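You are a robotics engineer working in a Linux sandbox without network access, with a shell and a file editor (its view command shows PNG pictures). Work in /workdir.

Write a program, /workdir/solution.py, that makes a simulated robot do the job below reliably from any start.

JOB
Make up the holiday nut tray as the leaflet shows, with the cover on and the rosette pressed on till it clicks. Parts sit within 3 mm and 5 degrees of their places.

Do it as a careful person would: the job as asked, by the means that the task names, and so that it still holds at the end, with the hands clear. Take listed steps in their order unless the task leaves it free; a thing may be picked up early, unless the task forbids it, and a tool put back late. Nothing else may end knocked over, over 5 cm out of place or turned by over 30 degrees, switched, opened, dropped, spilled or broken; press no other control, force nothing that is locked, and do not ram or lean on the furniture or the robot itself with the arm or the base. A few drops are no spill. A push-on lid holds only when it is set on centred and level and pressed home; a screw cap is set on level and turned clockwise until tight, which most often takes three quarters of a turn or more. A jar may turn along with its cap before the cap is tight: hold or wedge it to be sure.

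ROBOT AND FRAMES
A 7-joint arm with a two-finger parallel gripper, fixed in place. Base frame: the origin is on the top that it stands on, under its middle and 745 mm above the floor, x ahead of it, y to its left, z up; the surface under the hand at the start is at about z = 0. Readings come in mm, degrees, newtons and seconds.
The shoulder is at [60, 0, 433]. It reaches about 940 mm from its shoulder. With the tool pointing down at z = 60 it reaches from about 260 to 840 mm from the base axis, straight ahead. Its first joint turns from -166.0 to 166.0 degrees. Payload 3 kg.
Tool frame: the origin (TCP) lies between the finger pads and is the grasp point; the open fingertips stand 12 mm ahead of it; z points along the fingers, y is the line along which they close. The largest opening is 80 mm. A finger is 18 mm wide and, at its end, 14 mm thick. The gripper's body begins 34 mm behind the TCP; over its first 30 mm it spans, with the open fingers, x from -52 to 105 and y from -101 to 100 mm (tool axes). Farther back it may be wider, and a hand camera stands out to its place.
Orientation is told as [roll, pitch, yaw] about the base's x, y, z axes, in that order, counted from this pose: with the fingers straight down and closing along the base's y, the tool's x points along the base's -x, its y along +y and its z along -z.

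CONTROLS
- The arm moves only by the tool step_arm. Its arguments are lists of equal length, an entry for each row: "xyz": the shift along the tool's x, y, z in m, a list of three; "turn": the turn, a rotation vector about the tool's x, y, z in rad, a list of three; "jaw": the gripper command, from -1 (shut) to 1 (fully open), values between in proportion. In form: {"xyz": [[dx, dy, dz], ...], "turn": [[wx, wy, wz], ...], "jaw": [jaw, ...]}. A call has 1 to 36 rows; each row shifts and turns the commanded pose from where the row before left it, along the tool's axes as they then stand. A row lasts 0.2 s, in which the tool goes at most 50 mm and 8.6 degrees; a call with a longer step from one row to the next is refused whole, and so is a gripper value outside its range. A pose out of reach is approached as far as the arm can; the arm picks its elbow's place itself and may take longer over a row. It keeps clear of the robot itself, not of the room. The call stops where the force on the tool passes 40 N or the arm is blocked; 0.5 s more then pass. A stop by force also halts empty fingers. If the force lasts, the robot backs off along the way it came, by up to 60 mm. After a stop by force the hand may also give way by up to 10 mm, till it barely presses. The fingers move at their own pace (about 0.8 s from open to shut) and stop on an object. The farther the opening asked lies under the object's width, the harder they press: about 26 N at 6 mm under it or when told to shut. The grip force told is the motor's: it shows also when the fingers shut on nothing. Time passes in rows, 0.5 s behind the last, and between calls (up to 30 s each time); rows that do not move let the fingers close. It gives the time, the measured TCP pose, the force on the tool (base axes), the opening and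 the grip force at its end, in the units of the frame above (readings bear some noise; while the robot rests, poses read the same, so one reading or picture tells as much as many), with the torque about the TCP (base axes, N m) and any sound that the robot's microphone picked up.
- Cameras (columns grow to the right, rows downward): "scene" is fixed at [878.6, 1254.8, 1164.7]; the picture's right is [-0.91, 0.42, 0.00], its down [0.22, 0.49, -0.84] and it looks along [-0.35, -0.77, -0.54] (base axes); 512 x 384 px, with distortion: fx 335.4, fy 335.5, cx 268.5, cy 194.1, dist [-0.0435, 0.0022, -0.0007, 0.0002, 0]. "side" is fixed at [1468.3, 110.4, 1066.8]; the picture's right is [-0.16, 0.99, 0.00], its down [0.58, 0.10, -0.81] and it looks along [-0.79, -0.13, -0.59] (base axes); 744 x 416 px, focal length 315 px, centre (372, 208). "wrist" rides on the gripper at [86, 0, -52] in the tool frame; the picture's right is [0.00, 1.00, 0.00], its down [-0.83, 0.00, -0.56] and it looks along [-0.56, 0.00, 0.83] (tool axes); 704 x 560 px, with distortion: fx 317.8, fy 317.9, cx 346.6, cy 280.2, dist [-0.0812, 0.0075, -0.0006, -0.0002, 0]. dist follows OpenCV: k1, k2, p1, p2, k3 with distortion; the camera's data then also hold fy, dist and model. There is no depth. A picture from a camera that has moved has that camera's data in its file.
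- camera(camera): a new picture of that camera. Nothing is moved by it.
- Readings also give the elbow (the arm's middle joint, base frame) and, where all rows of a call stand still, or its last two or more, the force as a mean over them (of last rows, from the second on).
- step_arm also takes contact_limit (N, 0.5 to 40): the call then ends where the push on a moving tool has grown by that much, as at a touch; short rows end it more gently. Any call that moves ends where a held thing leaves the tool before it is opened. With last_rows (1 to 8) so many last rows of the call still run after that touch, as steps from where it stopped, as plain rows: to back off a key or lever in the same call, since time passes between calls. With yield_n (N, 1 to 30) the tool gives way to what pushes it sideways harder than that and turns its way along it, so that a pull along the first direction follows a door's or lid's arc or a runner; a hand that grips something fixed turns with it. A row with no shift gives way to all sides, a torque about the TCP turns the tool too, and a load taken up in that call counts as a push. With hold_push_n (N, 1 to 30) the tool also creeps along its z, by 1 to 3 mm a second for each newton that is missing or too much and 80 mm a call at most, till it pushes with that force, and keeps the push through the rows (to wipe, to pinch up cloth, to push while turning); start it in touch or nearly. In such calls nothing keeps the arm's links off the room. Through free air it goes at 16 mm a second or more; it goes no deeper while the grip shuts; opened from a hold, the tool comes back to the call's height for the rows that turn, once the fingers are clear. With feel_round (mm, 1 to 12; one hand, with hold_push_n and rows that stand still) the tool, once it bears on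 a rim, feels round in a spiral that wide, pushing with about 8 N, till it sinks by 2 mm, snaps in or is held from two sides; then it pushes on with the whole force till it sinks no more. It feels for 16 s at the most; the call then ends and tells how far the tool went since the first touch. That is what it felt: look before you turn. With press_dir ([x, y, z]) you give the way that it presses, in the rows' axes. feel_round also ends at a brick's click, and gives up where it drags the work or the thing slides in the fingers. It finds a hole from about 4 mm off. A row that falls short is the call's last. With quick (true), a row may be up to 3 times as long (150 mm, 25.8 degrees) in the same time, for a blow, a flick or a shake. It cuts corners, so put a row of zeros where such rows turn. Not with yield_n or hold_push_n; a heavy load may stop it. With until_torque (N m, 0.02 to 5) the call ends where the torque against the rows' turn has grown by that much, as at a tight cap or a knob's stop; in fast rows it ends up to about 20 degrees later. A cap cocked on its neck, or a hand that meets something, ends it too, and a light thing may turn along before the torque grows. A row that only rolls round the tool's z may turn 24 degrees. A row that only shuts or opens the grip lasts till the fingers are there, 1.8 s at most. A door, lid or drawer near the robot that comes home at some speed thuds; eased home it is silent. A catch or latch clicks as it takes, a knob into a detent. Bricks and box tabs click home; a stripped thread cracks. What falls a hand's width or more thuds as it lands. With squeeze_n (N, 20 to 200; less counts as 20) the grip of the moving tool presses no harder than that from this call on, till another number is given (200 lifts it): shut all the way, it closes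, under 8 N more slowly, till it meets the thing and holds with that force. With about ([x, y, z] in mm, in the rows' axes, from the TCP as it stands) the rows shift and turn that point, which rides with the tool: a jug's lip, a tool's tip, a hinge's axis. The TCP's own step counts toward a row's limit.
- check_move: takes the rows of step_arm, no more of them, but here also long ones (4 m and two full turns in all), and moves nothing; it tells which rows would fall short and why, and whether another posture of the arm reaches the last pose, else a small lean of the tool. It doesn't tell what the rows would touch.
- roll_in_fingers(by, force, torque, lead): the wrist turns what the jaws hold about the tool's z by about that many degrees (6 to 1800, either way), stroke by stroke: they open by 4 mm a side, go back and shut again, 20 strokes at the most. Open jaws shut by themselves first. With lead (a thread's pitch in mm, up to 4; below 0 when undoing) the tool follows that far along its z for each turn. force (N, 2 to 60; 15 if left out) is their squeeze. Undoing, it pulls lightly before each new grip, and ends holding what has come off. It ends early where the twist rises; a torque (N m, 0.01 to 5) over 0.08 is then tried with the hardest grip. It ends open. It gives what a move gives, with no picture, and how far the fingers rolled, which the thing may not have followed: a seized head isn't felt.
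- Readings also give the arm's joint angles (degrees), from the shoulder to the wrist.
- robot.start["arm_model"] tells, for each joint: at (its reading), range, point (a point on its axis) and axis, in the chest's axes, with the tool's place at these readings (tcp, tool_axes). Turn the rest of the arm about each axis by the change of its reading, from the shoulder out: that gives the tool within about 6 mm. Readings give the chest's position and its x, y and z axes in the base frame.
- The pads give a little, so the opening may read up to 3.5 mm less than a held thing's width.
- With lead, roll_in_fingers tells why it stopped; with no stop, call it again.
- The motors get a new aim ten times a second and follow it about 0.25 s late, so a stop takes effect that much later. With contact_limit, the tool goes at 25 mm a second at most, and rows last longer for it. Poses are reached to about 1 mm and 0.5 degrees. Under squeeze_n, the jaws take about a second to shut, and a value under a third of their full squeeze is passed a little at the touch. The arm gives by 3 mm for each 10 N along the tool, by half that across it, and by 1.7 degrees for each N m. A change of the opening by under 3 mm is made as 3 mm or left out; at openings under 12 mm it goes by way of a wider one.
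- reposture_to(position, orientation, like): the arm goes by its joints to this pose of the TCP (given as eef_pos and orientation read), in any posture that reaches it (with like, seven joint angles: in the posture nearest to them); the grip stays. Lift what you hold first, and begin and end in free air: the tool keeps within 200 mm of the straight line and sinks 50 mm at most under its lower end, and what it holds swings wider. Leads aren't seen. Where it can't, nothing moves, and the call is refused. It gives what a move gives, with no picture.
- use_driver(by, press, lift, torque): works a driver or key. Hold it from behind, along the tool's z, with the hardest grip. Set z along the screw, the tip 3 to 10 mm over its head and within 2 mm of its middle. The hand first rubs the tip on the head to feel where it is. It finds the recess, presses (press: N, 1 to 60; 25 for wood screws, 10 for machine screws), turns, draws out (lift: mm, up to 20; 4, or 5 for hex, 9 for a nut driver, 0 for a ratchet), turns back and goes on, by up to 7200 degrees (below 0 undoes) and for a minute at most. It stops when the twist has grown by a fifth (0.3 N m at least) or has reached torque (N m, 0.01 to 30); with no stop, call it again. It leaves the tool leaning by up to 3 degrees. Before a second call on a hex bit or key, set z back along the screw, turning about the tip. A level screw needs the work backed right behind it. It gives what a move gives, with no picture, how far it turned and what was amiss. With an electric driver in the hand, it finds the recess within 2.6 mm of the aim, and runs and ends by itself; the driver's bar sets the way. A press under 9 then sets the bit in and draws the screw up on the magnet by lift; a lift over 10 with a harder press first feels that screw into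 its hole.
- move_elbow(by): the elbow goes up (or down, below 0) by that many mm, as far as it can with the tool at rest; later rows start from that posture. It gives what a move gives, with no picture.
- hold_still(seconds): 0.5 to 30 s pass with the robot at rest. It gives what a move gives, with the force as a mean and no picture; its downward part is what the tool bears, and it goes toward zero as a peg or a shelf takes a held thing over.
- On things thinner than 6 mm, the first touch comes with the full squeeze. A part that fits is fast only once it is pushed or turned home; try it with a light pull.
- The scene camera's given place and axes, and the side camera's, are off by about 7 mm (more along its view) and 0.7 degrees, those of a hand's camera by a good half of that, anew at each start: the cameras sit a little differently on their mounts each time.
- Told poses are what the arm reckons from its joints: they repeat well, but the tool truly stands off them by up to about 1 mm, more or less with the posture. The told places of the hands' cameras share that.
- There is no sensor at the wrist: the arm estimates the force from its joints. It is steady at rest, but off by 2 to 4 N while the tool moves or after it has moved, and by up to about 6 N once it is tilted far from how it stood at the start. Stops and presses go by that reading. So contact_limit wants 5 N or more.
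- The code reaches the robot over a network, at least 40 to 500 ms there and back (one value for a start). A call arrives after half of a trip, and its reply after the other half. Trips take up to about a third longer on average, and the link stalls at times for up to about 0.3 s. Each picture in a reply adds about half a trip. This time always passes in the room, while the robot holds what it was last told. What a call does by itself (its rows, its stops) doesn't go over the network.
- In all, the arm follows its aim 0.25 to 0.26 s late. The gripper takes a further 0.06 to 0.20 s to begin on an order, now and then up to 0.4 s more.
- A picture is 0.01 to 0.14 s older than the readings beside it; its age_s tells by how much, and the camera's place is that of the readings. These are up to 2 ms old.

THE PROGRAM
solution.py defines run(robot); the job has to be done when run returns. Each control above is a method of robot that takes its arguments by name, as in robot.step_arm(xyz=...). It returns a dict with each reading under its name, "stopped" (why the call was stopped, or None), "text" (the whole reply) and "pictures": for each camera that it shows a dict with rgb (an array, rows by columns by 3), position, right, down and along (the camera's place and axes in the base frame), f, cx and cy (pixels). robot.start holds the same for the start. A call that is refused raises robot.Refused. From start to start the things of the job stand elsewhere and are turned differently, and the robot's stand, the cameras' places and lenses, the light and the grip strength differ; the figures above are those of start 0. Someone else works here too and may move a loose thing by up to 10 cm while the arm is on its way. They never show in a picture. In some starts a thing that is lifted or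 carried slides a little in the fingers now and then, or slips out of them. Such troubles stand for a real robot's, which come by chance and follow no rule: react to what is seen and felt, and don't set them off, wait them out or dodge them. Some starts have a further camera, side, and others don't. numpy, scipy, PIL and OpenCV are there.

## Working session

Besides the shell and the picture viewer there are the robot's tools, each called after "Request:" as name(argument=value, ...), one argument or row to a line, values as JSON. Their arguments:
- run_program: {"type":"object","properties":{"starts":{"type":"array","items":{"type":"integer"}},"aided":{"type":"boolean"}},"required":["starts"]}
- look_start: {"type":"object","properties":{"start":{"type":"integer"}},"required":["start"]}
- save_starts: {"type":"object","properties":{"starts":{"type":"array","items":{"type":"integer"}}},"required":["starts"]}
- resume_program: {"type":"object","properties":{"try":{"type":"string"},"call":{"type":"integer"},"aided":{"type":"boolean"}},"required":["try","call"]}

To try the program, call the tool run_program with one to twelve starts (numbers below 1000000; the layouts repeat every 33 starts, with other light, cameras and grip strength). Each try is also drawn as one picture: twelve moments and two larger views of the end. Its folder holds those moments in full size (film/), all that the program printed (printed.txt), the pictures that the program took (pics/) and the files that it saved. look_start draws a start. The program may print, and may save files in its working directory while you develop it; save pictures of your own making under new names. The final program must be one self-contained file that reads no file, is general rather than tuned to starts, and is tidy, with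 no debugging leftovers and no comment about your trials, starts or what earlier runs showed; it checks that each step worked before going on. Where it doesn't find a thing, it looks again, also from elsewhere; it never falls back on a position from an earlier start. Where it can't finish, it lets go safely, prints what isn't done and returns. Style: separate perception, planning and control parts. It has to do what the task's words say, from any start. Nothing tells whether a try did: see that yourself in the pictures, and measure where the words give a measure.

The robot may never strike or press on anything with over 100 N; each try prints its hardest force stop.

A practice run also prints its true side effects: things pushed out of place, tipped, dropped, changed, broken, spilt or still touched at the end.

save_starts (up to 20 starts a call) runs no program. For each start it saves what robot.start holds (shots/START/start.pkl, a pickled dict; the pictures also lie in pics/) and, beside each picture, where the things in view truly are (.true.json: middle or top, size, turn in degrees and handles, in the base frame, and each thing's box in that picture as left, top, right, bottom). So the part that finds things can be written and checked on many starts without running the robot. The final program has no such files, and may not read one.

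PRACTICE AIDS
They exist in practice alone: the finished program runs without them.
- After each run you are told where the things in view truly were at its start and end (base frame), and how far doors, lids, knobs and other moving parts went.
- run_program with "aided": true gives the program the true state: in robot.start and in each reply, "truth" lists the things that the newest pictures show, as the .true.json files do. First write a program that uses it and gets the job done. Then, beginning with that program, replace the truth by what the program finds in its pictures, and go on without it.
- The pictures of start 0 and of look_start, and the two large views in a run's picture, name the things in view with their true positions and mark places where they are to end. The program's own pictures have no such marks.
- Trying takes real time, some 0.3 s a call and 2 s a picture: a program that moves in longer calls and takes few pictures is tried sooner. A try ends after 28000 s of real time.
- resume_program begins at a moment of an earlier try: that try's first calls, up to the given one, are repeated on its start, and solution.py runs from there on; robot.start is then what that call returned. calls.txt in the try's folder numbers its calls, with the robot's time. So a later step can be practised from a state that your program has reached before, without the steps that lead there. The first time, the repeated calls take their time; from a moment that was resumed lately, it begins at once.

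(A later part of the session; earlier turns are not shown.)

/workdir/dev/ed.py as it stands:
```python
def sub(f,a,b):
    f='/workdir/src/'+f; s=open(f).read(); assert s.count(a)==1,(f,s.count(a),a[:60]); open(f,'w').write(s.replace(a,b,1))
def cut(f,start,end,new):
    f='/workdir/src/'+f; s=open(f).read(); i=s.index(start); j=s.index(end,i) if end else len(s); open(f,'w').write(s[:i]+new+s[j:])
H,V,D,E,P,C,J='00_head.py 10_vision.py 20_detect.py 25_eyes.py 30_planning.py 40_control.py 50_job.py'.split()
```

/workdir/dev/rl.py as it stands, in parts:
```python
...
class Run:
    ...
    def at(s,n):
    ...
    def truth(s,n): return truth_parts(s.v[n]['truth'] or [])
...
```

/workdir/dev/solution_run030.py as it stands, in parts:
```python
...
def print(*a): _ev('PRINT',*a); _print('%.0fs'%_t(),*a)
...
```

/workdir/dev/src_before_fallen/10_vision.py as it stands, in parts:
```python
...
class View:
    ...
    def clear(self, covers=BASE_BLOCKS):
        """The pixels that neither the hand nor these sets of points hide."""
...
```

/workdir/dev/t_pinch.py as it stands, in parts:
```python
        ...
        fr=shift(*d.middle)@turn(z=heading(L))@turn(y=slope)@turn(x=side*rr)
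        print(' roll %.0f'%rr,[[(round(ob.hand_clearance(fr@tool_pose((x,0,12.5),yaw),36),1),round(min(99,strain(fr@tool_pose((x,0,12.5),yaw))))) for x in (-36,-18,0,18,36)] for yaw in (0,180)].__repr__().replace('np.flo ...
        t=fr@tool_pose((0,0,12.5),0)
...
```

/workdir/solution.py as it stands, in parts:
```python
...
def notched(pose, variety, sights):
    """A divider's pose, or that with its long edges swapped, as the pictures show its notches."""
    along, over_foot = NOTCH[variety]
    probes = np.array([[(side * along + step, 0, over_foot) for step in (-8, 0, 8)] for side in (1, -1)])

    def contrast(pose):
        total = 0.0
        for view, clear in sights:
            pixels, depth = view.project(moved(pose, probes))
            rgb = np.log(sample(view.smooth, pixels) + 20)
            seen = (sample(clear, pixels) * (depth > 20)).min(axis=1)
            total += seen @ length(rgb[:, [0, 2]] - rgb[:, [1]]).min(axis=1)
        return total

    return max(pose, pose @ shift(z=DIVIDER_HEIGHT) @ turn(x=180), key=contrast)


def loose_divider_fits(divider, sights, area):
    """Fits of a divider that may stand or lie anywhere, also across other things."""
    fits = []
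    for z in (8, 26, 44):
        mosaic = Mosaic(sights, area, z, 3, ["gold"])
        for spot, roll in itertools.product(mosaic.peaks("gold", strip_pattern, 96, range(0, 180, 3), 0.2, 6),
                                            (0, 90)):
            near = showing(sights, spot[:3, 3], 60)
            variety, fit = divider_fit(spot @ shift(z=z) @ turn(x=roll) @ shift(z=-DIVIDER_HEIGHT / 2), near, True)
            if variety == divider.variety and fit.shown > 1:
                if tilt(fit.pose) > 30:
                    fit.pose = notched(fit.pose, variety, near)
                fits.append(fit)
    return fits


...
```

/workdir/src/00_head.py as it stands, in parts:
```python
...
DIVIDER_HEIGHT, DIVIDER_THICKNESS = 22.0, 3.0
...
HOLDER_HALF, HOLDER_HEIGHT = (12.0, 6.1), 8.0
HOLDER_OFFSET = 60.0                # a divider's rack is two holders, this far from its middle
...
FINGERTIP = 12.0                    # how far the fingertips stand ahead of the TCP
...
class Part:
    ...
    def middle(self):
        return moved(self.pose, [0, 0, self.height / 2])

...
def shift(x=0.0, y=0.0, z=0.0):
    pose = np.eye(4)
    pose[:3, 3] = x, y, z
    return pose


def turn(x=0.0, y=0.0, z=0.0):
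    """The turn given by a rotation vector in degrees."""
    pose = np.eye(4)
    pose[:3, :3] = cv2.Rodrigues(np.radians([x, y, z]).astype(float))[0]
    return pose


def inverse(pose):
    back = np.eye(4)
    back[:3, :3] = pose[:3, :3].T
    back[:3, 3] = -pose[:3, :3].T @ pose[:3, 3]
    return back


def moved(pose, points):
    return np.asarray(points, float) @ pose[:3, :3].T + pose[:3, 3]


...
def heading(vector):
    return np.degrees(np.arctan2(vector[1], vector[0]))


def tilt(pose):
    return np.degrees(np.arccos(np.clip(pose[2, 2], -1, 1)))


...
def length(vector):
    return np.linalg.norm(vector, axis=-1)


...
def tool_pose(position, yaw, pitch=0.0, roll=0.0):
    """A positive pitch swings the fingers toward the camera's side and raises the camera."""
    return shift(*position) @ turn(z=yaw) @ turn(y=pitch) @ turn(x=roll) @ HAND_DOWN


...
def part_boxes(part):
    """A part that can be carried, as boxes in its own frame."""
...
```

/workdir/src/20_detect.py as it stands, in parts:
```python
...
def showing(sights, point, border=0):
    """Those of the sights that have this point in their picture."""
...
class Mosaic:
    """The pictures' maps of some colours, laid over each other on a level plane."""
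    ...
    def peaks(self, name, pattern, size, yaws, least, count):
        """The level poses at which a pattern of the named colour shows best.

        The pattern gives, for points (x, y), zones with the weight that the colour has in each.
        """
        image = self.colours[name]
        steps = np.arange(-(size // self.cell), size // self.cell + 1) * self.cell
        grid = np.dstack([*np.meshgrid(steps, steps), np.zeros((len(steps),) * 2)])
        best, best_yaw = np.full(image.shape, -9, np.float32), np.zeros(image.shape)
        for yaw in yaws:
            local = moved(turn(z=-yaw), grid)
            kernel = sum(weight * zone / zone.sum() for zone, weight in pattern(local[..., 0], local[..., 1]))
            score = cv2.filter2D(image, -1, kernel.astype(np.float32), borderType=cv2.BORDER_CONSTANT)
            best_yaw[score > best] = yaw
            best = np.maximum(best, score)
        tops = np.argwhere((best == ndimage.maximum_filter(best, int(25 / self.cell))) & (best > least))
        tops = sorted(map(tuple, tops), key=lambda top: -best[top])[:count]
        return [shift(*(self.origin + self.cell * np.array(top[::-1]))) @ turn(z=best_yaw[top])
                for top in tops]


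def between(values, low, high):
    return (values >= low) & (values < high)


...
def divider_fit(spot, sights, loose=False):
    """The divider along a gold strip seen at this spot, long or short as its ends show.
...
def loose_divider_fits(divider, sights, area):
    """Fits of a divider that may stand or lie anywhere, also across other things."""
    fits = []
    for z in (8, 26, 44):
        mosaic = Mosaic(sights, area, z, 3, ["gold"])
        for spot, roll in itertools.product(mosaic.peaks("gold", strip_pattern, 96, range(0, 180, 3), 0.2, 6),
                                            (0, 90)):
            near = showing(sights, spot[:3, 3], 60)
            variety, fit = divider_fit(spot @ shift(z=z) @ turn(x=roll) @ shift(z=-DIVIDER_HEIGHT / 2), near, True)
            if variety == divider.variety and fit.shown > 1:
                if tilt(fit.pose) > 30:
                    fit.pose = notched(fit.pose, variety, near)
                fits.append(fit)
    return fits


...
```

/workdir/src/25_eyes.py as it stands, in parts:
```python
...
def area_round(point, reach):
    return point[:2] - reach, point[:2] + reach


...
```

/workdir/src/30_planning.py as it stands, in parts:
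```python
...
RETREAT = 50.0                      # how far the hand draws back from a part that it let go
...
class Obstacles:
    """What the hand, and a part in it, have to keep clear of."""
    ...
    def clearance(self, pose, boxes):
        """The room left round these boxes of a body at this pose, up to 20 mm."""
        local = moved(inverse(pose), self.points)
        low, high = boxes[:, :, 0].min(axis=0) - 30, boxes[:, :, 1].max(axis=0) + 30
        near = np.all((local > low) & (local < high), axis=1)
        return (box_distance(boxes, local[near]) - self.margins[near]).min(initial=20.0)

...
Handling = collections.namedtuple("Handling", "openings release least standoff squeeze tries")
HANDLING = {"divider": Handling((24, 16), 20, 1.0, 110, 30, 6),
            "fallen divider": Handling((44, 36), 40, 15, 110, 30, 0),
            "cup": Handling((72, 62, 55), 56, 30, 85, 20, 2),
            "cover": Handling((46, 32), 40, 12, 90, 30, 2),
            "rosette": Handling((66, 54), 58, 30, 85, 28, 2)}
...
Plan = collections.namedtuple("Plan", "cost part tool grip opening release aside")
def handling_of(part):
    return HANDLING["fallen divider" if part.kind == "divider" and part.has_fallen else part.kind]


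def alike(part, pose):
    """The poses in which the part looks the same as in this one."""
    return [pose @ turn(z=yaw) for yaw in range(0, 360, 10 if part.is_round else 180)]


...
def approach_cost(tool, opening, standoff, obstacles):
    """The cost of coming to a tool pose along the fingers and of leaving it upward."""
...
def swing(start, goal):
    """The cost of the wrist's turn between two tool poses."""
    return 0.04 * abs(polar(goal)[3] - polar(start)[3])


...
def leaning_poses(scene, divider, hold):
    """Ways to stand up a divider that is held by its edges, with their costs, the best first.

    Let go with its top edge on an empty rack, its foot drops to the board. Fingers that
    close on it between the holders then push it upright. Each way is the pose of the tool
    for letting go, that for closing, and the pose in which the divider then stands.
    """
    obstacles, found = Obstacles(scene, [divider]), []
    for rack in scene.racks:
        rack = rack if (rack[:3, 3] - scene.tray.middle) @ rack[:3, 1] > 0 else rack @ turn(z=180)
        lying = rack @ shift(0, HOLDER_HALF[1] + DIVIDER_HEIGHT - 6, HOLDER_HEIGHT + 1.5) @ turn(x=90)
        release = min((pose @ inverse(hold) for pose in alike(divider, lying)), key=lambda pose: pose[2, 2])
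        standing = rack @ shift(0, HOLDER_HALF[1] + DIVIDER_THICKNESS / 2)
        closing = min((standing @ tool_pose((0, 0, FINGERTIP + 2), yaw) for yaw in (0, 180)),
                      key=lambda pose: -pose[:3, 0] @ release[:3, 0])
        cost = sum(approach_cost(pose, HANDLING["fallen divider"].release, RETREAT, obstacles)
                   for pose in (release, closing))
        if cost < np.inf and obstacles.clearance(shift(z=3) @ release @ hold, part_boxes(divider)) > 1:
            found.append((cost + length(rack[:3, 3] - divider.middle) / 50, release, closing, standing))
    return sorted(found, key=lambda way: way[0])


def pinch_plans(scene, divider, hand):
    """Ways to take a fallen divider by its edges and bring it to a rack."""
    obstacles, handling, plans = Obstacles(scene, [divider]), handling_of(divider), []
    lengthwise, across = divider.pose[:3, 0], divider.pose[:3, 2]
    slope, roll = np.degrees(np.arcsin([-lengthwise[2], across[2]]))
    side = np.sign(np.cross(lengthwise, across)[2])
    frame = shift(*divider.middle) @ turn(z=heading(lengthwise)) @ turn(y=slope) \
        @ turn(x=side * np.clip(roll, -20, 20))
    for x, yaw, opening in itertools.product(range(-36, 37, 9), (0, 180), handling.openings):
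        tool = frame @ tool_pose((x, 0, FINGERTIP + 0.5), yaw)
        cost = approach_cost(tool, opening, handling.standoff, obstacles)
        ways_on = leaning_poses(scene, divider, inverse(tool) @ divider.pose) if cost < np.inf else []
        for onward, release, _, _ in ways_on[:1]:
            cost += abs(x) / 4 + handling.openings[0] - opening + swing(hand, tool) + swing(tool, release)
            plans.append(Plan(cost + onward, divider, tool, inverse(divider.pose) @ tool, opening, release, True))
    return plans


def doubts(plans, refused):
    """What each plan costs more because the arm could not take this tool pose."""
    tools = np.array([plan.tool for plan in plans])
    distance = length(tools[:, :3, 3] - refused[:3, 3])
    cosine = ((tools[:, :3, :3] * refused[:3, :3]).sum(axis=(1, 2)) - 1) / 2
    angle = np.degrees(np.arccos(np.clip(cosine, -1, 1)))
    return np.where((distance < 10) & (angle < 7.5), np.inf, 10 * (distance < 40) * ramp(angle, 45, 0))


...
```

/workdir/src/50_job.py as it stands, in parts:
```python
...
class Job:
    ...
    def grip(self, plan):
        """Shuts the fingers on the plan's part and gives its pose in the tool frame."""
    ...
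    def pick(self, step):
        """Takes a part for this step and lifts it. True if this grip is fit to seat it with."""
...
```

```bash
cd /workdir/dev && cat > t_loose.py <<'EOF'
from rl import *
R=Run('031_start45'); ns=[k for k in R.v if 120<k<=136]; print(ns)
vs=[R.at(n)[0] for n in ns]; v,sc,e=R.at(ns[-1])
T=[p for p in R.truth(ns[-1]) if p.kind=='divider']; print([(str(p),p.middle.round(),round(tilt(p.pose))) for p in T])
d=[p for p in sc.parts if p.kind=='divider' and length(p.middle-[461.3,43.2,19])<2][0]
sights=[(v,v.clear()) for v in vs[:3]]; area=area_round(d.middle,200)
for z in (8,26,44):
    m=Mosaic(sights,area,z,3,['gold'])
    for spot in m.peaks("gold", strip_pattern, 96, range(0, 180, 3), 0.2, 6):
        for roll in (0,90):
            near=showing(sights,spot[:3,3],60)
            var,fit=divider_fit(spot@shift(z=z)@turn(x=roll)@shift(z=-11),near,True)
            print(z,spot[:2,3],round(heading(spot[:3,0])),roll,var,moved(fit.pose,[0,0,11]).round(),round(tilt(fit.pose)),'q%.2f'%fit.quality,np.round(fit.scores,2),round(fit.shown,2))
cv2.imwrite('/tmp/l.png',np.hstack([cv2.resize(v.rgb[...,::-1],None,fx=0.6,fy=0.6) for v in vs[:3]]))
EOF
python3 t_loose.py | sed 's/np.float64//g'
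```

```text
[124, 127, 130, 133, 136]
[('long divider', array([501.,   4.,  25.]), 0), ('short divider', array([ 381., -115.,   19.]), 0), ('long divider', array([499.,  69.,  47.]), 0), ('short divider', array([ 354., -142.,   19.]), 0)]
8 [ 375.25 -117.78] 135 0 short [ 382. -115.   19.] 1 q0.86 [0.68 0.96 0.92] 2.6
8 [ 375.25 -117.78] 135 90 short [ 385. -111.   31.] 42 q0.41 [0.68 0.4  0.14] 2.59
8 [ 372.25 -114.78] 135 0 short [ 382. -115.   19.] 1 q0.86 [0.68 0.96 0.92] 2.6
8 [ 372.25 -114.78] 135 90 short [ 385. -111.   31.] 42 q0.41 [0.68 0.4  0.16] 2.59
8 [ 369.25 -111.78] 135 0 short [ 382. -115.   19.] 1 q0.86 [0.68 0.96 0.92] 2.6
8 [ 369.25 -111.78] 135 90 short [ 385. -111.   31.] 41 q0.41 [0.68 0.4  0.14] 2.59
8 [ 366.25 -108.78] 135 0 short [ 382. -115.   19.] 1 q0.86 [0.68 0.96 0.92] 2.6
8 [ 366.25 -108.78] 135 90 short [ 382. -115.   19.] 1 q0.86 [0.68 0.96 0.92] 2.6
8 [ 363.25 -105.78] 135 0 short [ 382. -115.   19.] 1 q0.86 [0.68 0.96 0.92] 2.6
8 [ 363.25 -105.78] 135 90 short [ 382. -115.   19.] 1 q0.86 [0.68 0.96 0.92] 2.6
8 [ 360.25 -102.78] 135 0 short [ 382. -115.   19.] 1 q0.86 [0.68 0.96 0.92] 2.6
8 [ 360.25 -102.78] 135 90 short [ 382. -115.   19.] 1 q0.86 [0.68 0.96 0.92] 2.6
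26 [ 384.25 -114.78] 135 0 short [ 382. -115.   19.] 1 q0.86 [0.68 0.96 0.92] 2.6
26 [ 384.25 -114.78] 135 90 short [ 382. -115.   19.] 1 q0.86 [0.68 0.96 0.92] 2.6
26 [ 381.25 -111.78] 135 0 short [ 382. -115.   19.] 1 q0.86 [0.68 0.96 0.92] 2.6
26 [ 381.25 -111.78] 135 90 short [ 382. -115.   19.] 1 q0.86 [0.68 0.96 0.92] 2.6
26 [ 378.25 -108.78] 135 0 short [ 382. -115.   19.] 1 q0.86 [0.68 0.96 0.92] 2.6
26 [ 378.25 -108.78] 135 90 short [ 382. -115.   19.] 1 q0.86 [0.68 0.96 0.92] 2.6
26 [ 375.25 -105.78] 135 0 short [ 382. -115.   19.] 1 q0.86 [0.68 0.96 0.92] 2.6
26 [ 375.25 -105.78] 135 90 short [ 382. -115.   19.] 1 q0.86 [0.68 0.96 0.92] 2.6
26 [ 372.25 -102.78] 135 0 short [ 382. -115.   19.] 1 q0.86 [0.68 0.96 0.92] 2.6
26 [ 372.25 -102.78] 135 90 short [ 382. -115.   19.] 1 q0.86 [0.68 0.96 0.92] 2.6
26 [369.25 -99.78] 135 0 short [ 382. -115.   19.] 1 q0.86 [0.68 0.96 0.92] 2.6
26 [369.25 -99.78] 135 90 short [ 382. -115.   19.] 1 q0.86 [0.68 0.96 0.92] 2.6
44 [ 390.25 -108.78] 135 0 short [ 382. -115.   19.] 1 q0.86 [0.69 0.96 0.92] 2.6
44 [ 390.25 -108.78] 135 90 short [ 382. -115.   19.] 1 q0.86 [0.68 0.96 0.92] 2.6
44 [ 387.25 -105.78] 135 0 short [ 382. -115.   19.] 1 q0.86 [0.69 0.96 0.92] 2.6
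44 [ 387.25 -105.78] 135 90 short [ 382. -115.   19.] 1 q0.86 [0.68 0.96 0.92] 2.6
44 [ 384.25 -102.78] 135 0 short [ 382. -115.   19.] 1 q0.86 [0.68 0.96 0.92] 2.6
44 [ 384.25 -102.78] 135 90 short [ 382. -115.   19.] 1 q0.86 [0.68 0.96 0.92] 2.6
44 [381.25 -99.78] 135 0 short [ 382. -115.   19.] 1 q0.86 [0.68 0.96 0.92] 2.6
44 [381.25 -99.78] 135 90 short [ 382. -115.   19.] 1 q0.86 [0.68 0.96 0.92] 2.6
44 [378.25 -96.78] 135 0 short [ 382. -115.   19.] 1 q0.86 [0.68 0.96 0.92] 2.6
44 [378.25 -96.78] 135 90 short [ 382. -115.   19.] 1 q0.86 [0.68 0.96 0.92] 2.6
44 [375.25 -93.78] 135 0 short [ 382. -115.   19.] 1 q0.86 [0.69 0.96 0.92] 2.6
44 [375.25 -93.78] 135 90 short [ 382. -115.   19.] 1 q0.86 [0.68 0.96 0.92] 2.6
```

View /tmp/l.png

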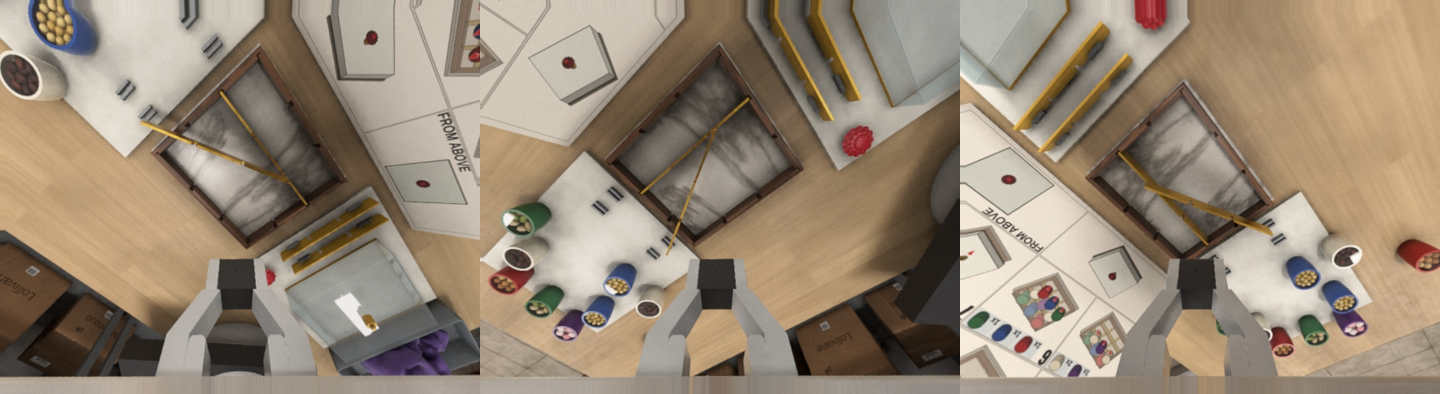

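```bash
cd /workdir/dev && cat > e1.py <<'EOF'
from ed import *
cut(D,'        tops = np.argwhere((best == ndimage','def between(','''        is_top = (best == ndimage.maximum_filter(best, int(25 / self.cell))) & (best > least)
        labels, found = ndimage.label(is_top, np.ones((3, 3)))      # a flat top counts once
        tops = [tuple(cells[len(cells) // 2]) for cells in (np.argwhere(labels == i + 1) for i in range(found))]
        tops = sorted(tops, key=lambda top: -best[top])[:count]
        return [shift(*(self.origin + self.cell * np.array(top[::-1]))) @ turn(z=best_yaw[top])
                for top in tops]


''')
sub(D,'range(0, 180, 3), 0.2, 6),','range(0, 180, 3), 0.2, 8),')
sub(P,'Handling((44, 36), 40, 15, 110, 30, 0)','Handling((44, 36, 29), 31, 15, 110, 30, 0)')
cut(P,'    obstacles, found = Obstacles(scene, [divider]), []\n    for rack in scene.racks:','def doubts(','''    obstacles, found = Obstacles(scene, [divider]), []
    for rack, along in itertools.product(scene.racks, (0, -28, 28)):
        rack = rack if (rack[:3, 3] - scene.tray.middle) @ rack[:3, 1] > 0 else rack @ turn(z=180)
        beside = rack @ shift(along, HOLDER_HALF[1])
        lying = beside @ shift(0, DIVIDER_HEIGHT - 6, HOLDER_HEIGHT + 1.5) @ turn(x=90)
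        release = min((pose @ inverse(hold) for pose in alike(divider, lying)), key=lambda pose: pose[2, 2])
        standing, x = beside @ shift(y=DIVIDER_THICKNESS / 2), (inverse(beside) @ release)[0, 3]
        closing = min((standing @ tool_pose((x, 0, FINGERTIP + 2), yaw) for yaw in (0, 180)),
                      key=lambda pose: -pose[:3, 0] @ release[:3, 0])
        if abs(along + x) < HOLDER_OFFSET - HOLDER_HALF[0] - 12 \\
                and obstacles.clearance(shift(z=3) @ release @ hold, part_boxes(divider)) > 1:
            cost = sum(approach_cost(pose, HANDLING["fallen divider"].release, RETREAT, obstacles)
                       for pose in (release, closing))
            cost += abs(along) / 10 + length(rack[:3, 3] - divider.middle) / 50
            found += [(cost, release, closing, standing)] * int(cost < np.inf)
    return sorted(found, key=lambda way: way[0])


def pinch_plans(scene, divider, hand):
    """Ways to take a fallen divider by its edges and bring it to a rack."""
    obstacles, handling, plans = Obstacles(scene, [divider]), handling_of(divider), []
    lengthwise, across = divider.pose[:3, 0], divider.pose[:3, 2]
    slope, roll = np.degrees(np.arcsin([-lengthwise[2], across[2]]))
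    roll *= np.sign(np.cross(lengthwise, across)[2])
    frame = shift(*divider.middle) @ turn(z=heading(lengthwise)) @ turn(y=slope)
    for x, yaw in itertools.product(range(-60, 61, 10), (0, 180)):
        picks = []
        for lean, opening in itertools.product((np.clip(roll, -20, 20), 0), handling.openings):
            tool = frame @ turn(x=lean) @ tool_pose((x, 0, FINGERTIP + 0.5), yaw)
            cost = approach_cost(tool, opening, handling.standoff, obstacles)
            picks.append((cost + abs(lean - roll) / 4 + handling.openings[0] - opening, tool, opening))
        cost, tool, opening = min(picks, key=lambda pick: pick[0])
        ways_on = leaning_poses(scene, divider, inverse(tool) @ divider.pose) if cost < np.inf else []
        for onward, release, _, _ in ways_on[:1]:
            cost += onward + abs(x) / 4 + swing(hand, tool) + swing(tool, release)
            plans.append(Plan(cost, divider, tool, inverse(divider.pose) @ tool, opening, release, True))
    return plans


''')
EOF
python3 e1.py && cd .. && ./mk && cd dev && python3 t_loose.py | sed 's/np.float64//g' | grep -v "382. -115\|35[0-9]. -14" | head -20; cat > t_pinch.py <<'EOF'
from rl import *
import time
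for name,after in (('031_start45',217),('031_start25',93),('031_start54',64)):
    R=Run(name); n=min(k for k in R.v if k>after); v,sc,e=R.at(n)
    d=[p for p in sc.parts if p.kind=='divider' and p.has_fallen][0]
    t=time.time(); pl=sorted(pinch_plans(sc,d,v.tool),key=lambda p:p.cost)
    print(name,len(pl),round(time.time()-t,1),[(round(p.cost),p.opening,round(p.grip[0,3])) for p in pl[:5]])
EOF
python3 t_pinch.py
```

```text
2492 lines
[124, 127, 130, 133, 136]
[('long divider', array([501.,   4.,  25.]), 0), ('short divider', array([ 381., -115.,   19.]), 0), ('long divider', array([499.,  69.,  47.]), 0), ('short divider', array([ 354., -142.,   19.]), 0)]
8 [297.25 -96.78] 138 0 long [ 333. -124.   14.] 2 q0.29 [0.65 0.   0.21] 2.21
8 [297.25 -96.78] 138 90 long [ 340. -119.   30.] 53 q0.24 [0.57 0.   0.15] 1.96
8 [ 327.25 -123.78] 138 90 short [ 359. -137.   31.] 53 q0.47 [0.67 0.48 0.27] 2.55
8 [ 345.25 -141.78] 138 90 short [ 359. -137.   31.] 53 q0.48 [0.67 0.48 0.3 ] 2.55
8 [492.25  -6.78] 45 0 long [503.   5.  26.] 1 q0.68 [0.93 0.14 0.96] 2.71
8 [492.25  -6.78] 45 90 long [503.   5.  26.] 180 q0.74 [0.92 0.34 0.96] 2.42
8 [441.25 -57.78] 45 0 long [427. -71.  26.] 1 q0.20 [0.44 0.01 0.15] 2.42
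8 [441.25 -57.78] 45 90 short [413. -85.  29.] 177 q0.30 [0.34 0.48 0.07] 2.71
26 [504.25   8.22] 45 0 long [503.   5.  26.] 0 q0.74 [0.92 0.34 0.96] 2.42
26 [504.25   8.22] 45 90 long [503.   5.  26.] 180 q0.74 [0.92 0.34 0.96] 2.42
26 [ 333.25 -117.78] 138 90 short [ 359. -137.   31.] 53 q0.47 [0.66 0.48 0.27] 2.55
26 [ 360.25 -141.78] 138 90 short [ 359. -137.   31.] 53 q0.48 [0.67 0.48 0.3 ] 2.55
26 [420.25 -81.78] 48 0 long [427. -71.  26.] 0 q0.23 [0.44 0.1  0.14] 2.46
26 [420.25 -81.78] 48 90 short [413. -85.  29.] 177 q0.29 [0.34 0.47 0.06] 2.71
26 [504.25  56.22] 75 0 long [499.  68.  48.] 0 q0.68 [0.9  0.62 0.53] 2.71
26 [504.25  56.22] 75 90 long [498.  67.  48.] 179 q0.66 [0.89 0.64 0.43] 2.71
44 [498.25  65.22] 75 0 long [499.  68.  48.] 0 q0.68 [0.9  0.62 0.53] 2.71
44 [498.25  65.22] 75 90 long [498.  67.  48.] 180 q0.67 [0.87 0.7  0.44] 2.69
031_start45 0 0.5 []
031_start25 17 0.6 [(22, 44, -10), (24, 44, 0), (37, 44, -20), (38, 44, 10), (38, 29, 50)]
031_start54 8 0.9 [(50, 44, 0), (54, 44, 30), (55, 44, 0), (59, 44, 30), (59, 44, 60)]
```

```bash
cd /workdir/dev && cat > e1.py <<'EOF'
from ed import *
sub(D,'''    return max(pose, pose @ shift(z=DIVIDER_HEIGHT) @ turn(x=180), key=contrast)''',
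'''    poses = (pose, pose @ shift(z=DIVIDER_HEIGHT) @ turn(x=180))
    return max((pose for pose in poses if tilt(pose) < 150), key=contrast)      # it does not land on its head''')
sub(D,'''                if tilt(fit.pose) > 30:
                    fit.pose = notched(fit.pose, variety, near)
''','''                fit.pose = notched(fit.pose, variety, near)
''')
EOF
python3 e1.py && cd .. && ./mk && cat dev/drop.txt >> solution.py
```

```text
2492 lines
```

Request:
run_program(
  starts=[25,54,55,56,59,60],
  aided=true,
)

```text
start 25: the program ran to its end; ended at 423 s after 222 calls; force stops 1, the hardest at 40 N; side effects: none; picture: runs/032_start25/film.png
truly, at the start (base frame, mm): marble tray middle [286.0, 41.0, 18.0], turned -94.0 degrees; long divider middle [316.0, 240.0, 19.0], turned 0.0 degrees; short divider middle [351.0, -112.0, 19.0], turned 0.0 degrees; long divider middle [316.0, 202.0, 19.0], turned 0.0 degrees; short divider middle [351.0, -150.0, 19.0], turned 0.0 degrees; hazelnut cup middle [433.0, 411.0, 27.0], turned 52.0 degrees; chickpea cup middle [102.0, 413.0, 19.0], turned -144.0 degrees; pistachio cup middle [401.0, 310.0, 27.0], turned -90.0 degrees; raisin cup middle [165.0, 306.0, 23.0], turned -50.0 degrees; turkish delight cup middle [464.0, 494.0, 24.0], turned -138.0 degrees; raisin cup middle [331.0, 318.0, 27.0], turned 5.0 degrees; pistachio cup middle [304.0, 494.0, 27.0], turned -159.0 degrees; chickpea cup middle [255.0, 314.0, 27.0], turned -146.0 degrees; hazelnut cup middle [228.0, 463.0, 27.0], turned 73.0 degrees; tray cover middle [377.0, -301.0, 42.0], turned 177.0 degrees; rosette middle [210.0, -131.0, 19.0], turned -90.0 degrees
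truly, at the end (base frame, mm): marble tray middle [342.0, 40.0, 18.0], turned -95.0 degrees; long divider middle [371.0, 39.0, 25.0], turned 86.0 degrees; short divider middle [351.0, -120.0, 19.0], turned 0.0 degrees; long divider middle [314.0, 43.0, 25.0], turned 85.0 degrees; short divider middle [357.0, -136.0, 10.0], turned 0.0 degrees; hazelnut cup middle [433.0, 411.0, 27.0], turned 52.0 degrees; chickpea cup middle [102.0, 413.0, 19.0], turned -144.0 degrees; pistachio cup middle [401.0, 310.0, 27.0], turned -90.0 degrees; raisin cup middle [164.0, 306.0, 23.0], turned -50.0 degrees; turkish delight cup middle [464.0, 494.0, 24.0], turned -138.0 degrees; raisin cup middle [331.0, 318.0, 27.0], turned 5.0 degrees; pistachio cup middle [304.0, 494.0, 27.0], turned -159.0 degrees; chickpea cup middle [255.0, 314.0, 27.0], turned -146.0 degrees; hazelnut cup middle [228.0, 463.0, 27.0], turned 73.0 degrees; tray cover middle [376.0, -309.0, 42.0], turned 177.0 degrees; rosette middle [210.0, -138.0, 19.0], turned -90.0 degrees
123s Setback: the long divider slipped out of the fingers.
204s Setback: the long divider slipped out of the fingers.
303s Setback: the short divider slipped out of the fingers.
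332s Setback: no way was found to take the short divider.
353s Setback: no way was found to take the short divider.
372s Setback: no way was found to take the short divider.
389s Setback: no way was found to take the short divider.
417s Setback: the fingers did not close on the short divider.
420s Stopping: the short divider could not be put in its place.
422s Not done: short divider, short divider, red cup, blue cup, green cup, white cup, purple cup, white cup, green cup, blue cup, red cup, cover, rosette.
JUDGE BAD worst 470.2 short divider 192.1, short divider 128.8, red cup 313.6, blue cup 313.9, green cup 338.9, white cup 215.0, purple cup 470.2, white cup 341.9, green cup 229.5, blue cup 270.8, red cup 456.4, cover 350.7, rosette 231.2
calls 221 pics 42 cpu 45

start 54: the program ran to its end; ended at 208 s after 142 calls; force stops 0; side effects: none; picture: runs/032_start54/film.png
truly, at the start (base frame, mm): marble tray middle [448.0, 47.0, 18.0], turned -136.0 degrees; long divider middle [605.0, 159.0, 19.0], turned -45.0 degrees; short divider middle [381.0, -115.0, 19.0], turned -45.0 degrees; long divider middle [578.0, 132.0, 19.0], turned -45.0 degrees; short divider middle [354.0, -142.0, 19.0], turned -45.0 degrees; hazelnut cup middle [711.0, 265.0, 27.0], turned -135.0 degrees; chickpea cup middle [689.0, 371.0, 27.0], turned 62.0 degrees; pistachio cup middle [721.0, 166.0, 27.0], turned 45.0 degrees; raisin cup middle [576.0, 276.0, 27.0], turned -64.0 degrees; turkish delight cup middle [828.0, 261.0, 27.0], turned -135.0 degrees; raisin cup middle [771.0, 205.0, 27.0], turned -135.0 degrees; pistachio cup middle [768.0, 321.0, 27.0], turned -135.0 degrees; chickpea cup middle [655.0, 208.0, 27.0], turned -135.0 degrees; hazelnut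 cup middle [478.0, 429.0, 19.0], turned 119.0 degrees; tray cover middle [223.0, -223.0, 42.0], turned -135.0 degrees; rosette middle [268.0, -29.0, 19.0], turned -135.0 degrees
truly, at the end (base frame, mm): marble tray middle [448.0, 47.0, 18.0], turned -136.0 degrees; long divider middle [580.0, 129.0, 32.0], turned -18.0 degrees; short divider middle [381.0, -115.0, 19.0], turned -45.0 degrees; long divider middle [579.0, 132.0, 19.0], turned -45.0 degrees; short divider middle [354.0, -142.0, 19.0], turned -45.0 degrees; hazelnut cup middle [711.0, 265.0, 27.0], turned -135.0 degrees; chickpea cup middle [689.0, 371.0, 27.0], turned 62.0 degrees; pistachio cup middle [721.0, 166.0, 27.0], turned 45.0 degrees; raisin cup middle [576.0, 276.0, 27.0], turned -64.0 degrees; turkish delight cup middle [828.0, 261.0, 27.0], turned -135.0 degrees; raisin cup middle [771.0, 204.0, 27.0], turned -135.0 degrees; pistachio cup middle [768.0, 321.0, 27.0], turned -135.0 degrees; chickpea cup middle [655.0, 208.0, 27.0], turned -135.0 degrees; hazelnut cup middle [478.0, 429.0, 19.0], turned 119.0 degrees; tray cover middle [223.0, -223.0, 42.0], turned -135.0 degrees; rosette middle [268.0, -29.0, 19.0], turned -135.0 degrees
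87s Setback: the long divider slipped out of the fingers.
140s Setback: the fingers did not close on the long divider.
206s Stopping: the long divider could not be put in its place.
208s Not done: long divider, long divider, short divider, short divider, red cup, blue cup, green cup, white cup, purple cup, white cup, green cup, blue cup, red cup, cover, rosette.
JUDGE BAD worst 436.2 long divider 152.1, long divider 163.9, short divider 205.1, short divider 146.7, red cup 278.4, blue cup 262.4, green cup 346.3, white cup 202.0, purple cup 436.2, white cup 324.2, green cup 268.7, blue cup 274.3, red cup 402.7, cover 351.5, rosette 206.2
calls 141 pics 24 cpu 39

start 55: the program ran to its end; ended at 244 s after 117 calls; force stops 0; side effects: none; picture: runs/032_start55/film.png
truly, at the start (base frame, mm): marble tray middle [441.0, 47.0, 18.0], turned -57.0 degrees; long divider middle [605.0, 159.0, 19.0], turned -45.0 degrees; short divider middle [381.0, -115.0, 19.0], turned -45.0 degrees; long divider middle [578.0, 132.0, 19.0], turned -45.0 degrees; short divider middle [354.0, -142.0, 19.0], turned -45.0 degrees; hazelnut cup middle [687.0, 339.0, 27.0], turned -55.0 degrees; chickpea cup middle [540.0, 491.0, 19.0], turned 62.0 degrees; pistachio cup middle [766.0, 107.0, 24.0], turned -169.0 degrees; raisin cup middle [556.0, 289.0, 27.0], turned -131.0 degrees; turkish delight cup middle [689.0, 137.0, 27.0], turned 136.0 degrees; raisin cup middle [771.0, 205.0, 27.0], turned -135.0 degrees; pistachio cup middle [736.0, 400.0, 27.0], turned -58.0 degrees; chickpea cup middle [844.0, 242.0, 27.0], turned 137.0 degrees; hazelnut cup middle [585.0, 394.0, 19.0], turned -35.0 degrees; tray cover middle [223.0, -223.0, 42.0], turned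 -135.0 degrees; rosette middle [268.0, -29.0, 19.0], turned -135.0 degrees
truly, at the end (base frame, mm): marble tray middle [441.0, 47.0, 18.0], turned -57.0 degrees; long divider middle [551.0, 113.0, 2.0], turned -47.0 degrees; short divider middle [381.0, -115.0, 19.0], turned -45.0 degrees; long divider middle [578.0, 132.0, 19.0], turned -45.0 degrees; short divider middle [354.0, -142.0, 19.0], turned -45.0 degrees; hazelnut cup middle [687.0, 339.0, 27.0], turned -55.0 degrees; chickpea cup middle [540.0, 491.0, 19.0], turned 62.0 degrees; pistachio cup middle [766.0, 107.0, 24.0], turned -169.0 degrees; raisin cup middle [556.0, 289.0, 27.0], turned -131.0 degrees; turkish delight cup middle [689.0, 137.0, 27.0], turned 136.0 degrees; raisin cup middle [771.0, 205.0, 27.0], turned -135.0 degrees; pistachio cup middle [736.0, 400.0, 27.0], turned -58.0 degrees; chickpea cup middle [844.0, 242.0, 27.0], turned 137.0 degrees; hazelnut cup middle [585.0, 394.0, 19.0], turned -35.0 degrees; tray cover middle [223.0, -223.0, 42.0], turned -135.0 degrees; rosette middle [268.0, -29.0, 19.0], turned -135.0 degrees
106s Setback: the long divider slipped out of the fingers.
149s Setback: no way was found to take the long divider.
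171s Setback: no way was found to take the long divider.
192s Setback: no way was found to take the long divider.
215s Setback: no way was found to take the long divider.
236s Setback: no way was found to take the long divider.
240s Stopping: the long divider could not be put in its place.
243s Not done: long divider, long divider, short divider, short divider, red cup, blue cup, green cup, white cup, purple cup, white cup, green cup, blue cup, red cup, cover, rosette.
JUDGE BAD worst 497.4 long divider 102.4, long divider 158.4, short divider 193.7, short divider 155.9, red cup 293.5, blue cup 391.3, green cup 256.2, white cup 240.7, purple cup 263.9, white cup 306.4, green cup 409.5, blue cup 497.4, red cup 457.2, cover 347.1, rosette 200.2
calls 116 pics 33 cpu 42

start 56: the program ran to its end; ended at 525 s after 310 calls; force stops 0; side effects: none; picture: runs/032_start56/film.png
truly, at the start (base frame, mm): marble tray middle [471.0, 17.0, 18.0], turned -135.0 degrees; long divider middle [605.0, 158.0, 19.0], turned -45.0 degrees; short divider middle [381.0, -115.0, 19.0], turned -45.0 degrees; long divider middle [578.0, 132.0, 19.0], turned -45.0 degrees; short divider middle [354.0, -142.0, 19.0], turned -45.0 degrees; hazelnut cup middle [711.0, 264.0, 27.0], turned -135.0 degrees; chickpea cup middle [494.0, 452.0, 19.0], turned 52.0 degrees; pistachio cup middle [720.0, 134.0, 27.0], turned 90.0 degrees; raisin cup middle [537.0, 304.0, 24.0], turned -39.0 degrees; turkish delight cup middle [851.0, 243.0, 27.0], turned -118.0 degrees; raisin cup middle [771.0, 204.0, 27.0], turned -135.0 degrees; pistachio cup middle [768.0, 321.0, 27.0], turned -135.0 degrees; chickpea cup middle [646.0, 194.0, 27.0], turned -124.0 degrees; hazelnut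 cup middle [708.0, 388.0, 27.0], turned -6.0 degrees; tray cover middle [223.0, -223.0, 42.0], turned -135.0 degrees; rosette middle [268.0, -29.0, 19.0], turned -135.0 degrees
truly, at the end (base frame, mm): marble tray middle [471.0, 17.0, 18.0], turned -135.0 degrees; long divider middle [584.0, 138.0, 19.0], turned -45.0 degrees; short divider middle [381.0, -115.0, 19.0], turned -45.0 degrees; long divider middle [491.0, -3.0, 25.0], turned 45.0 degrees; short divider middle [354.0, -142.0, 19.0], turned -45.0 degrees; hazelnut cup middle [712.0, 265.0, 27.0], turned -135.0 degrees; chickpea cup middle [494.0, 452.0, 19.0], turned 52.0 degrees; pistachio cup middle [720.0, 135.0, 27.0], turned 90.0 degrees; raisin cup middle [537.0, 304.0, 23.0], turned -38.0 degrees; turkish delight cup middle [851.0, 243.0, 27.0], turned -118.0 degrees; raisin cup middle [772.0, 205.0, 27.0], turned -135.0 degrees; pistachio cup middle [769.0, 321.0, 27.0], turned -135.0 degrees; chickpea cup middle [647.0, 195.0, 27.0], turned -124.0 degrees; hazelnut cup middle [708.0, 389.0, 27.0], turned -6.0 degrees; tray cover middle [223.0, -223.0, 42.0], turned -135.0 degrees; rosette middle [268.0, -29.0, 19.0], turned -135.0 degrees
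93s Setback: the long divider slipped out of the fingers.
172s Setback: no way was found to take the long divider.
179s The long divider is not where it was; looking for it.
200s The long divider is not where it was; looking for it.
222s The long divider is not where it was; looking for it.
244s The long divider is not where it was; looking for it.
261s Setback: the hand did not get to the long divider.
267s The long divider is not where it was; looking for it.
306s Setback: no way was found to take the long divider.
312s The long divider is not where it was; looking for it.
334s The long divider is not where it was; looking for it.
356s The long divider is not where it was; looking for it.
377s The long divider is not where it was; looking for it.
394s Setback: the hand did not get to the long divider.
400s The long divider is not where it was; looking for it.
422s The long divider is not where it was; looking for it.
457s Setback: the long divider slipped out of the fingers.
522s Stopping: the long divider could not be put in its place.
525s Not done: long divider, short divider, short divider, red cup, blue cup, green cup, white cup, purple cup, white cup, green cup, blue cup, red cup, cover, rosette.
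JUDGE BAD worst 442.2 long divider 56.8, short divider 191.4, short divider 128.6, red cup 288.6, blue cup 257.1, green cup 325.5, white cup 242.8, purple cup 442.2, white cup 350.5, green cup 246.3, blue cup 256.5, red cup 413.1, cover 345.2, rosette 218.4
calls 309 pics 77 cpu 59

start 59: the program ran to its end; ended at 515 s after 259 calls; force stops 0; side effects: none; picture: runs/032_start59/film.png
truly, at the start (base frame, mm): marble tray middle [474.0, 15.0, 18.0], turned -137.0 degrees; long divider middle [605.0, 158.0, 19.0], turned -45.0 degrees; short divider middle [381.0, -115.0, 19.0], turned -45.0 degrees; long divider middle [578.0, 132.0, 19.0], turned -45.0 degrees; short divider middle [354.0, -142.0, 19.0], turned -45.0 degrees; hazelnut cup middle [719.0, 240.0, 27.0], turned 68.0 degrees; chickpea cup middle [561.0, 391.0, 19.0], turned -123.0 degrees; pistachio cup middle [716.0, 127.0, 27.0], turned -47.0 degrees; raisin cup middle [611.0, 264.0, 27.0], turned -162.0 degrees; turkish delight cup middle [858.0, 233.0, 27.0], turned 102.0 degrees; raisin cup middle [816.0, 157.0, 24.0], turned 6.0 degrees; pistachio cup middle [768.0, 321.0, 27.0], turned -135.0 degrees; chickpea cup middle [655.0, 208.0, 27.0], turned -135.0 degrees; hazelnut cup middle [690.0, 396.0, 27.0], turned -97.0 degrees; tray cover middle [223.0, -223.0, 42.0], turned -135.0 degrees; rosette middle [257.0, -42.0, 19.0], turned 50.0 degrees
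truly, at the end (base frame, mm): marble tray middle [474.0, 15.0, 18.0], turned -137.0 degrees; long divider middle [493.0, -6.0, 25.0], turned -137.0 degrees; short divider middle [381.0, -115.0, 19.0], turned -45.0 degrees; long divider middle [454.0, 36.0, 25.0], turned -137.0 degrees; short divider middle [374.0, -130.0, 19.0], turned -45.0 degrees; hazelnut cup middle [719.0, 240.0, 27.0], turned 68.0 degrees; chickpea cup middle [561.0, 391.0, 19.0], turned -123.0 degrees; pistachio cup middle [716.0, 127.0, 27.0], turned -47.0 degrees; raisin cup middle [611.0, 264.0, 27.0], turned -162.0 degrees; turkish delight cup middle [858.0, 233.0, 27.0], turned 102.0 degrees; raisin cup middle [816.0, 157.0, 24.0], turned 6.0 degrees; pistachio cup middle [768.0, 321.0, 27.0], turned -135.0 degrees; chickpea cup middle [678.0, 187.0, 27.0], turned -134.0 degrees; hazelnut cup middle [690.0, 396.0, 27.0], turned -97.0 degrees; tray cover middle [223.0, -223.0, 42.0], turned -135.0 degrees; rosette middle [257.0, -42.0, 19.0], turned 50.0 degrees
105s Setback: the long divider slipped out of the fingers.
198s Setback: the long divider slipped out of the fingers.
294s Setback: the short divider slipped out of the fingers.
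413s Setback: no way was found to take the short divider.
438s Setback: no way was found to take the short divider.
459s Setback: no way was found to take the short divider.
486s Setback: no way was found to take the short divider.
507s Setback: no way was found to take the short divider.
512s Stopping: the short divider could not be put in its place.
514s Not done: short divider, short divider, red cup, blue cup, green cup, white cup, purple cup, white cup, green cup, blue cup, red cup, cover, rosette.
JUDGE BAD worst 441.6 short divider 191.4, short divider 128.8, red cup 274.2, blue cup 270.1, green cup 318.5, white cup 224.4, purple cup 441.6, white cup 345.6, green cup 235.7, blue cup 275.7, red cup 401.1, cover 345.9, rosette 233.9
calls 258 pics 62 cpu 65

start 60: the program ran to its end; ended at 180 s after 111 calls; force stops 0; side effects: none; picture: runs/032_start60/film.png
truly, at the start (base frame, mm): marble tray middle [435.0, 55.0, 18.0], turned -136.0 degrees; long divider middle [605.0, 158.0, 19.0], turned -45.0 degrees; short divider middle [381.0, -115.0, 19.0], turned -45.0 degrees; long divider middle [578.0, 132.0, 19.0], turned -45.0 degrees; short divider middle [354.0, -142.0, 19.0], turned -45.0 degrees; hazelnut cup middle [711.0, 264.0, 27.0], turned -135.0 degrees; chickpea cup middle [651.0, 327.0, 27.0], turned 30.0 degrees; pistachio cup middle [715.0, 148.0, 27.0], turned -135.0 degrees; raisin cup middle [595.0, 268.0, 27.0], turned -135.0 degrees; turkish delight cup middle [851.0, 277.0, 27.0], turned -151.0 degrees; raisin cup middle [760.0, 200.0, 27.0], turned -9.0 degrees; pistachio cup middle [781.0, 308.0, 27.0], turned 145.0 degrees; chickpea cup middle [644.0, 204.0, 27.0], turned 31.0 degrees; hazelnut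 cup middle [485.0, 431.0, 19.0], turned 81.0 degrees; tray cover middle [223.0, -223.0, 42.0], turned -135.0 degrees; rosette middle [268.0, -29.0, 19.0], turned -135.0 degrees
truly, at the end (base frame, mm): marble tray middle [435.0, 55.0, 18.0], turned -136.0 degrees; long divider middle [591.0, 145.0, 14.0], turned -43.0 degrees; short divider middle [381.0, -115.0, 19.0], turned -45.0 degrees; long divider middle [579.0, 132.0, 19.0], turned -45.0 degrees; short divider middle [354.0, -142.0, 19.0], turned -45.0 degrees; hazelnut cup middle [711.0, 265.0, 27.0], turned -135.0 degrees; chickpea cup middle [651.0, 327.0, 27.0], turned 30.0 degrees; pistachio cup middle [715.0, 148.0, 27.0], turned -135.0 degrees; raisin cup middle [595.0, 268.0, 27.0], turned -135.0 degrees; turkish delight cup middle [851.0, 277.0, 27.0], turned -151.0 degrees; raisin cup middle [760.0, 200.0, 27.0], turned -9.0 degrees; pistachio cup middle [781.0, 308.0, 27.0], turned 145.0 degrees; chickpea cup middle [644.0, 204.0, 27.0], turned 31.0 degrees; hazelnut cup middle [485.0, 431.0, 19.0], turned 81.0 degrees; tray cover middle [223.0, -223.0, 42.0], turned -135.0 degrees; rosette middle [268.0, -29.0, 19.0], turned -135.0 degrees
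87s Setback: the long divider slipped out of the fingers.
123s Setback: no way was found to take the long divider.
135s Setback: no way was found to take the long divider.
143s Setback: no way was found to take the long divider.
159s Setback: no way was found to take the long divider.
176s Setback: no way was found to take the long divider.
178s Stopping: the long divider could not be put in its place.
180s Not done: long divider, long divider, short divider, short divider, red cup, blue cup, green cup, white cup, purple cup, white cup, green cup, blue cup, red cup, cover, rosette.
JUDGE BAD worst 471.6 long divider 158.0, long divider 173.4, short divider 207.2, short divider 151.1, red cup 281.0, blue cup 254.6, green cup 337.5, white cup 203.5, purple cup 471.6, white cup 329.8, green cup 273.7, blue cup 271.1, red cup 403.2, cover 349.7, rosette 198.2
calls 110 pics 29 cpu 39
```

```bash
cd /workdir && for d in runs/*_start*; do if [ -f $d/events.txt ] && ! grep -q "INJECT" $d/events.txt; then n=$(grep -c "slipped" $d/events.txt); last=$(tail -3 $d/events.txt | grep -o "JUDGE [A-Z]*"); k=$(grep "slipped" $d/events.txt | sed 's/.*Setback: the //; s/ slipped.*//' | tr '\n' ','); [ $n -gt 0 ] && echo "$d $k $last"; fi; done; ls -d runs/0[1-3]*_start* | sed 's/.*start//' | sort -un | wc -l; grep -n "INJECT\|slipped" runs/032_start25/events.txt | cut -c1-120
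```

```text
runs/011_start6  575.9 #399 PRINT Step 14: the cover, 587.0 #409 PRINT Step 14: the cover, 
runs/012_start2  360.8 #219 PRINT Step 5: the red cup, 
runs/019_start47  297.2 #175 PRINT Step 6: the blue cup, JUDGE OK
runs/020_start40  346.4 #197 PRINT Step 6: the blue cup, JUDGE OK
runs/020_start65  572.0 #348 PRINT Step 14: the cover, JUDGE OK
runs/022_start38 cover, JUDGE OK
runs/024_start80 white cup, JUDGE OK
38
7: 118.8 #63 INJECT drop row 7 15
8: 122.9 #64 PRINT Setback: the long divider slipped out of the fingers.
21: 199.2 #106 INJECT drop row 9 15
22: 204.5 #107 PRINT Setback: the long divider slipped out of the fingers.
45: 299.7 #160 INJECT drop row 1 11
46: 303.0 #161 PRINT Setback: the short divider slipped out of the fingers.
```

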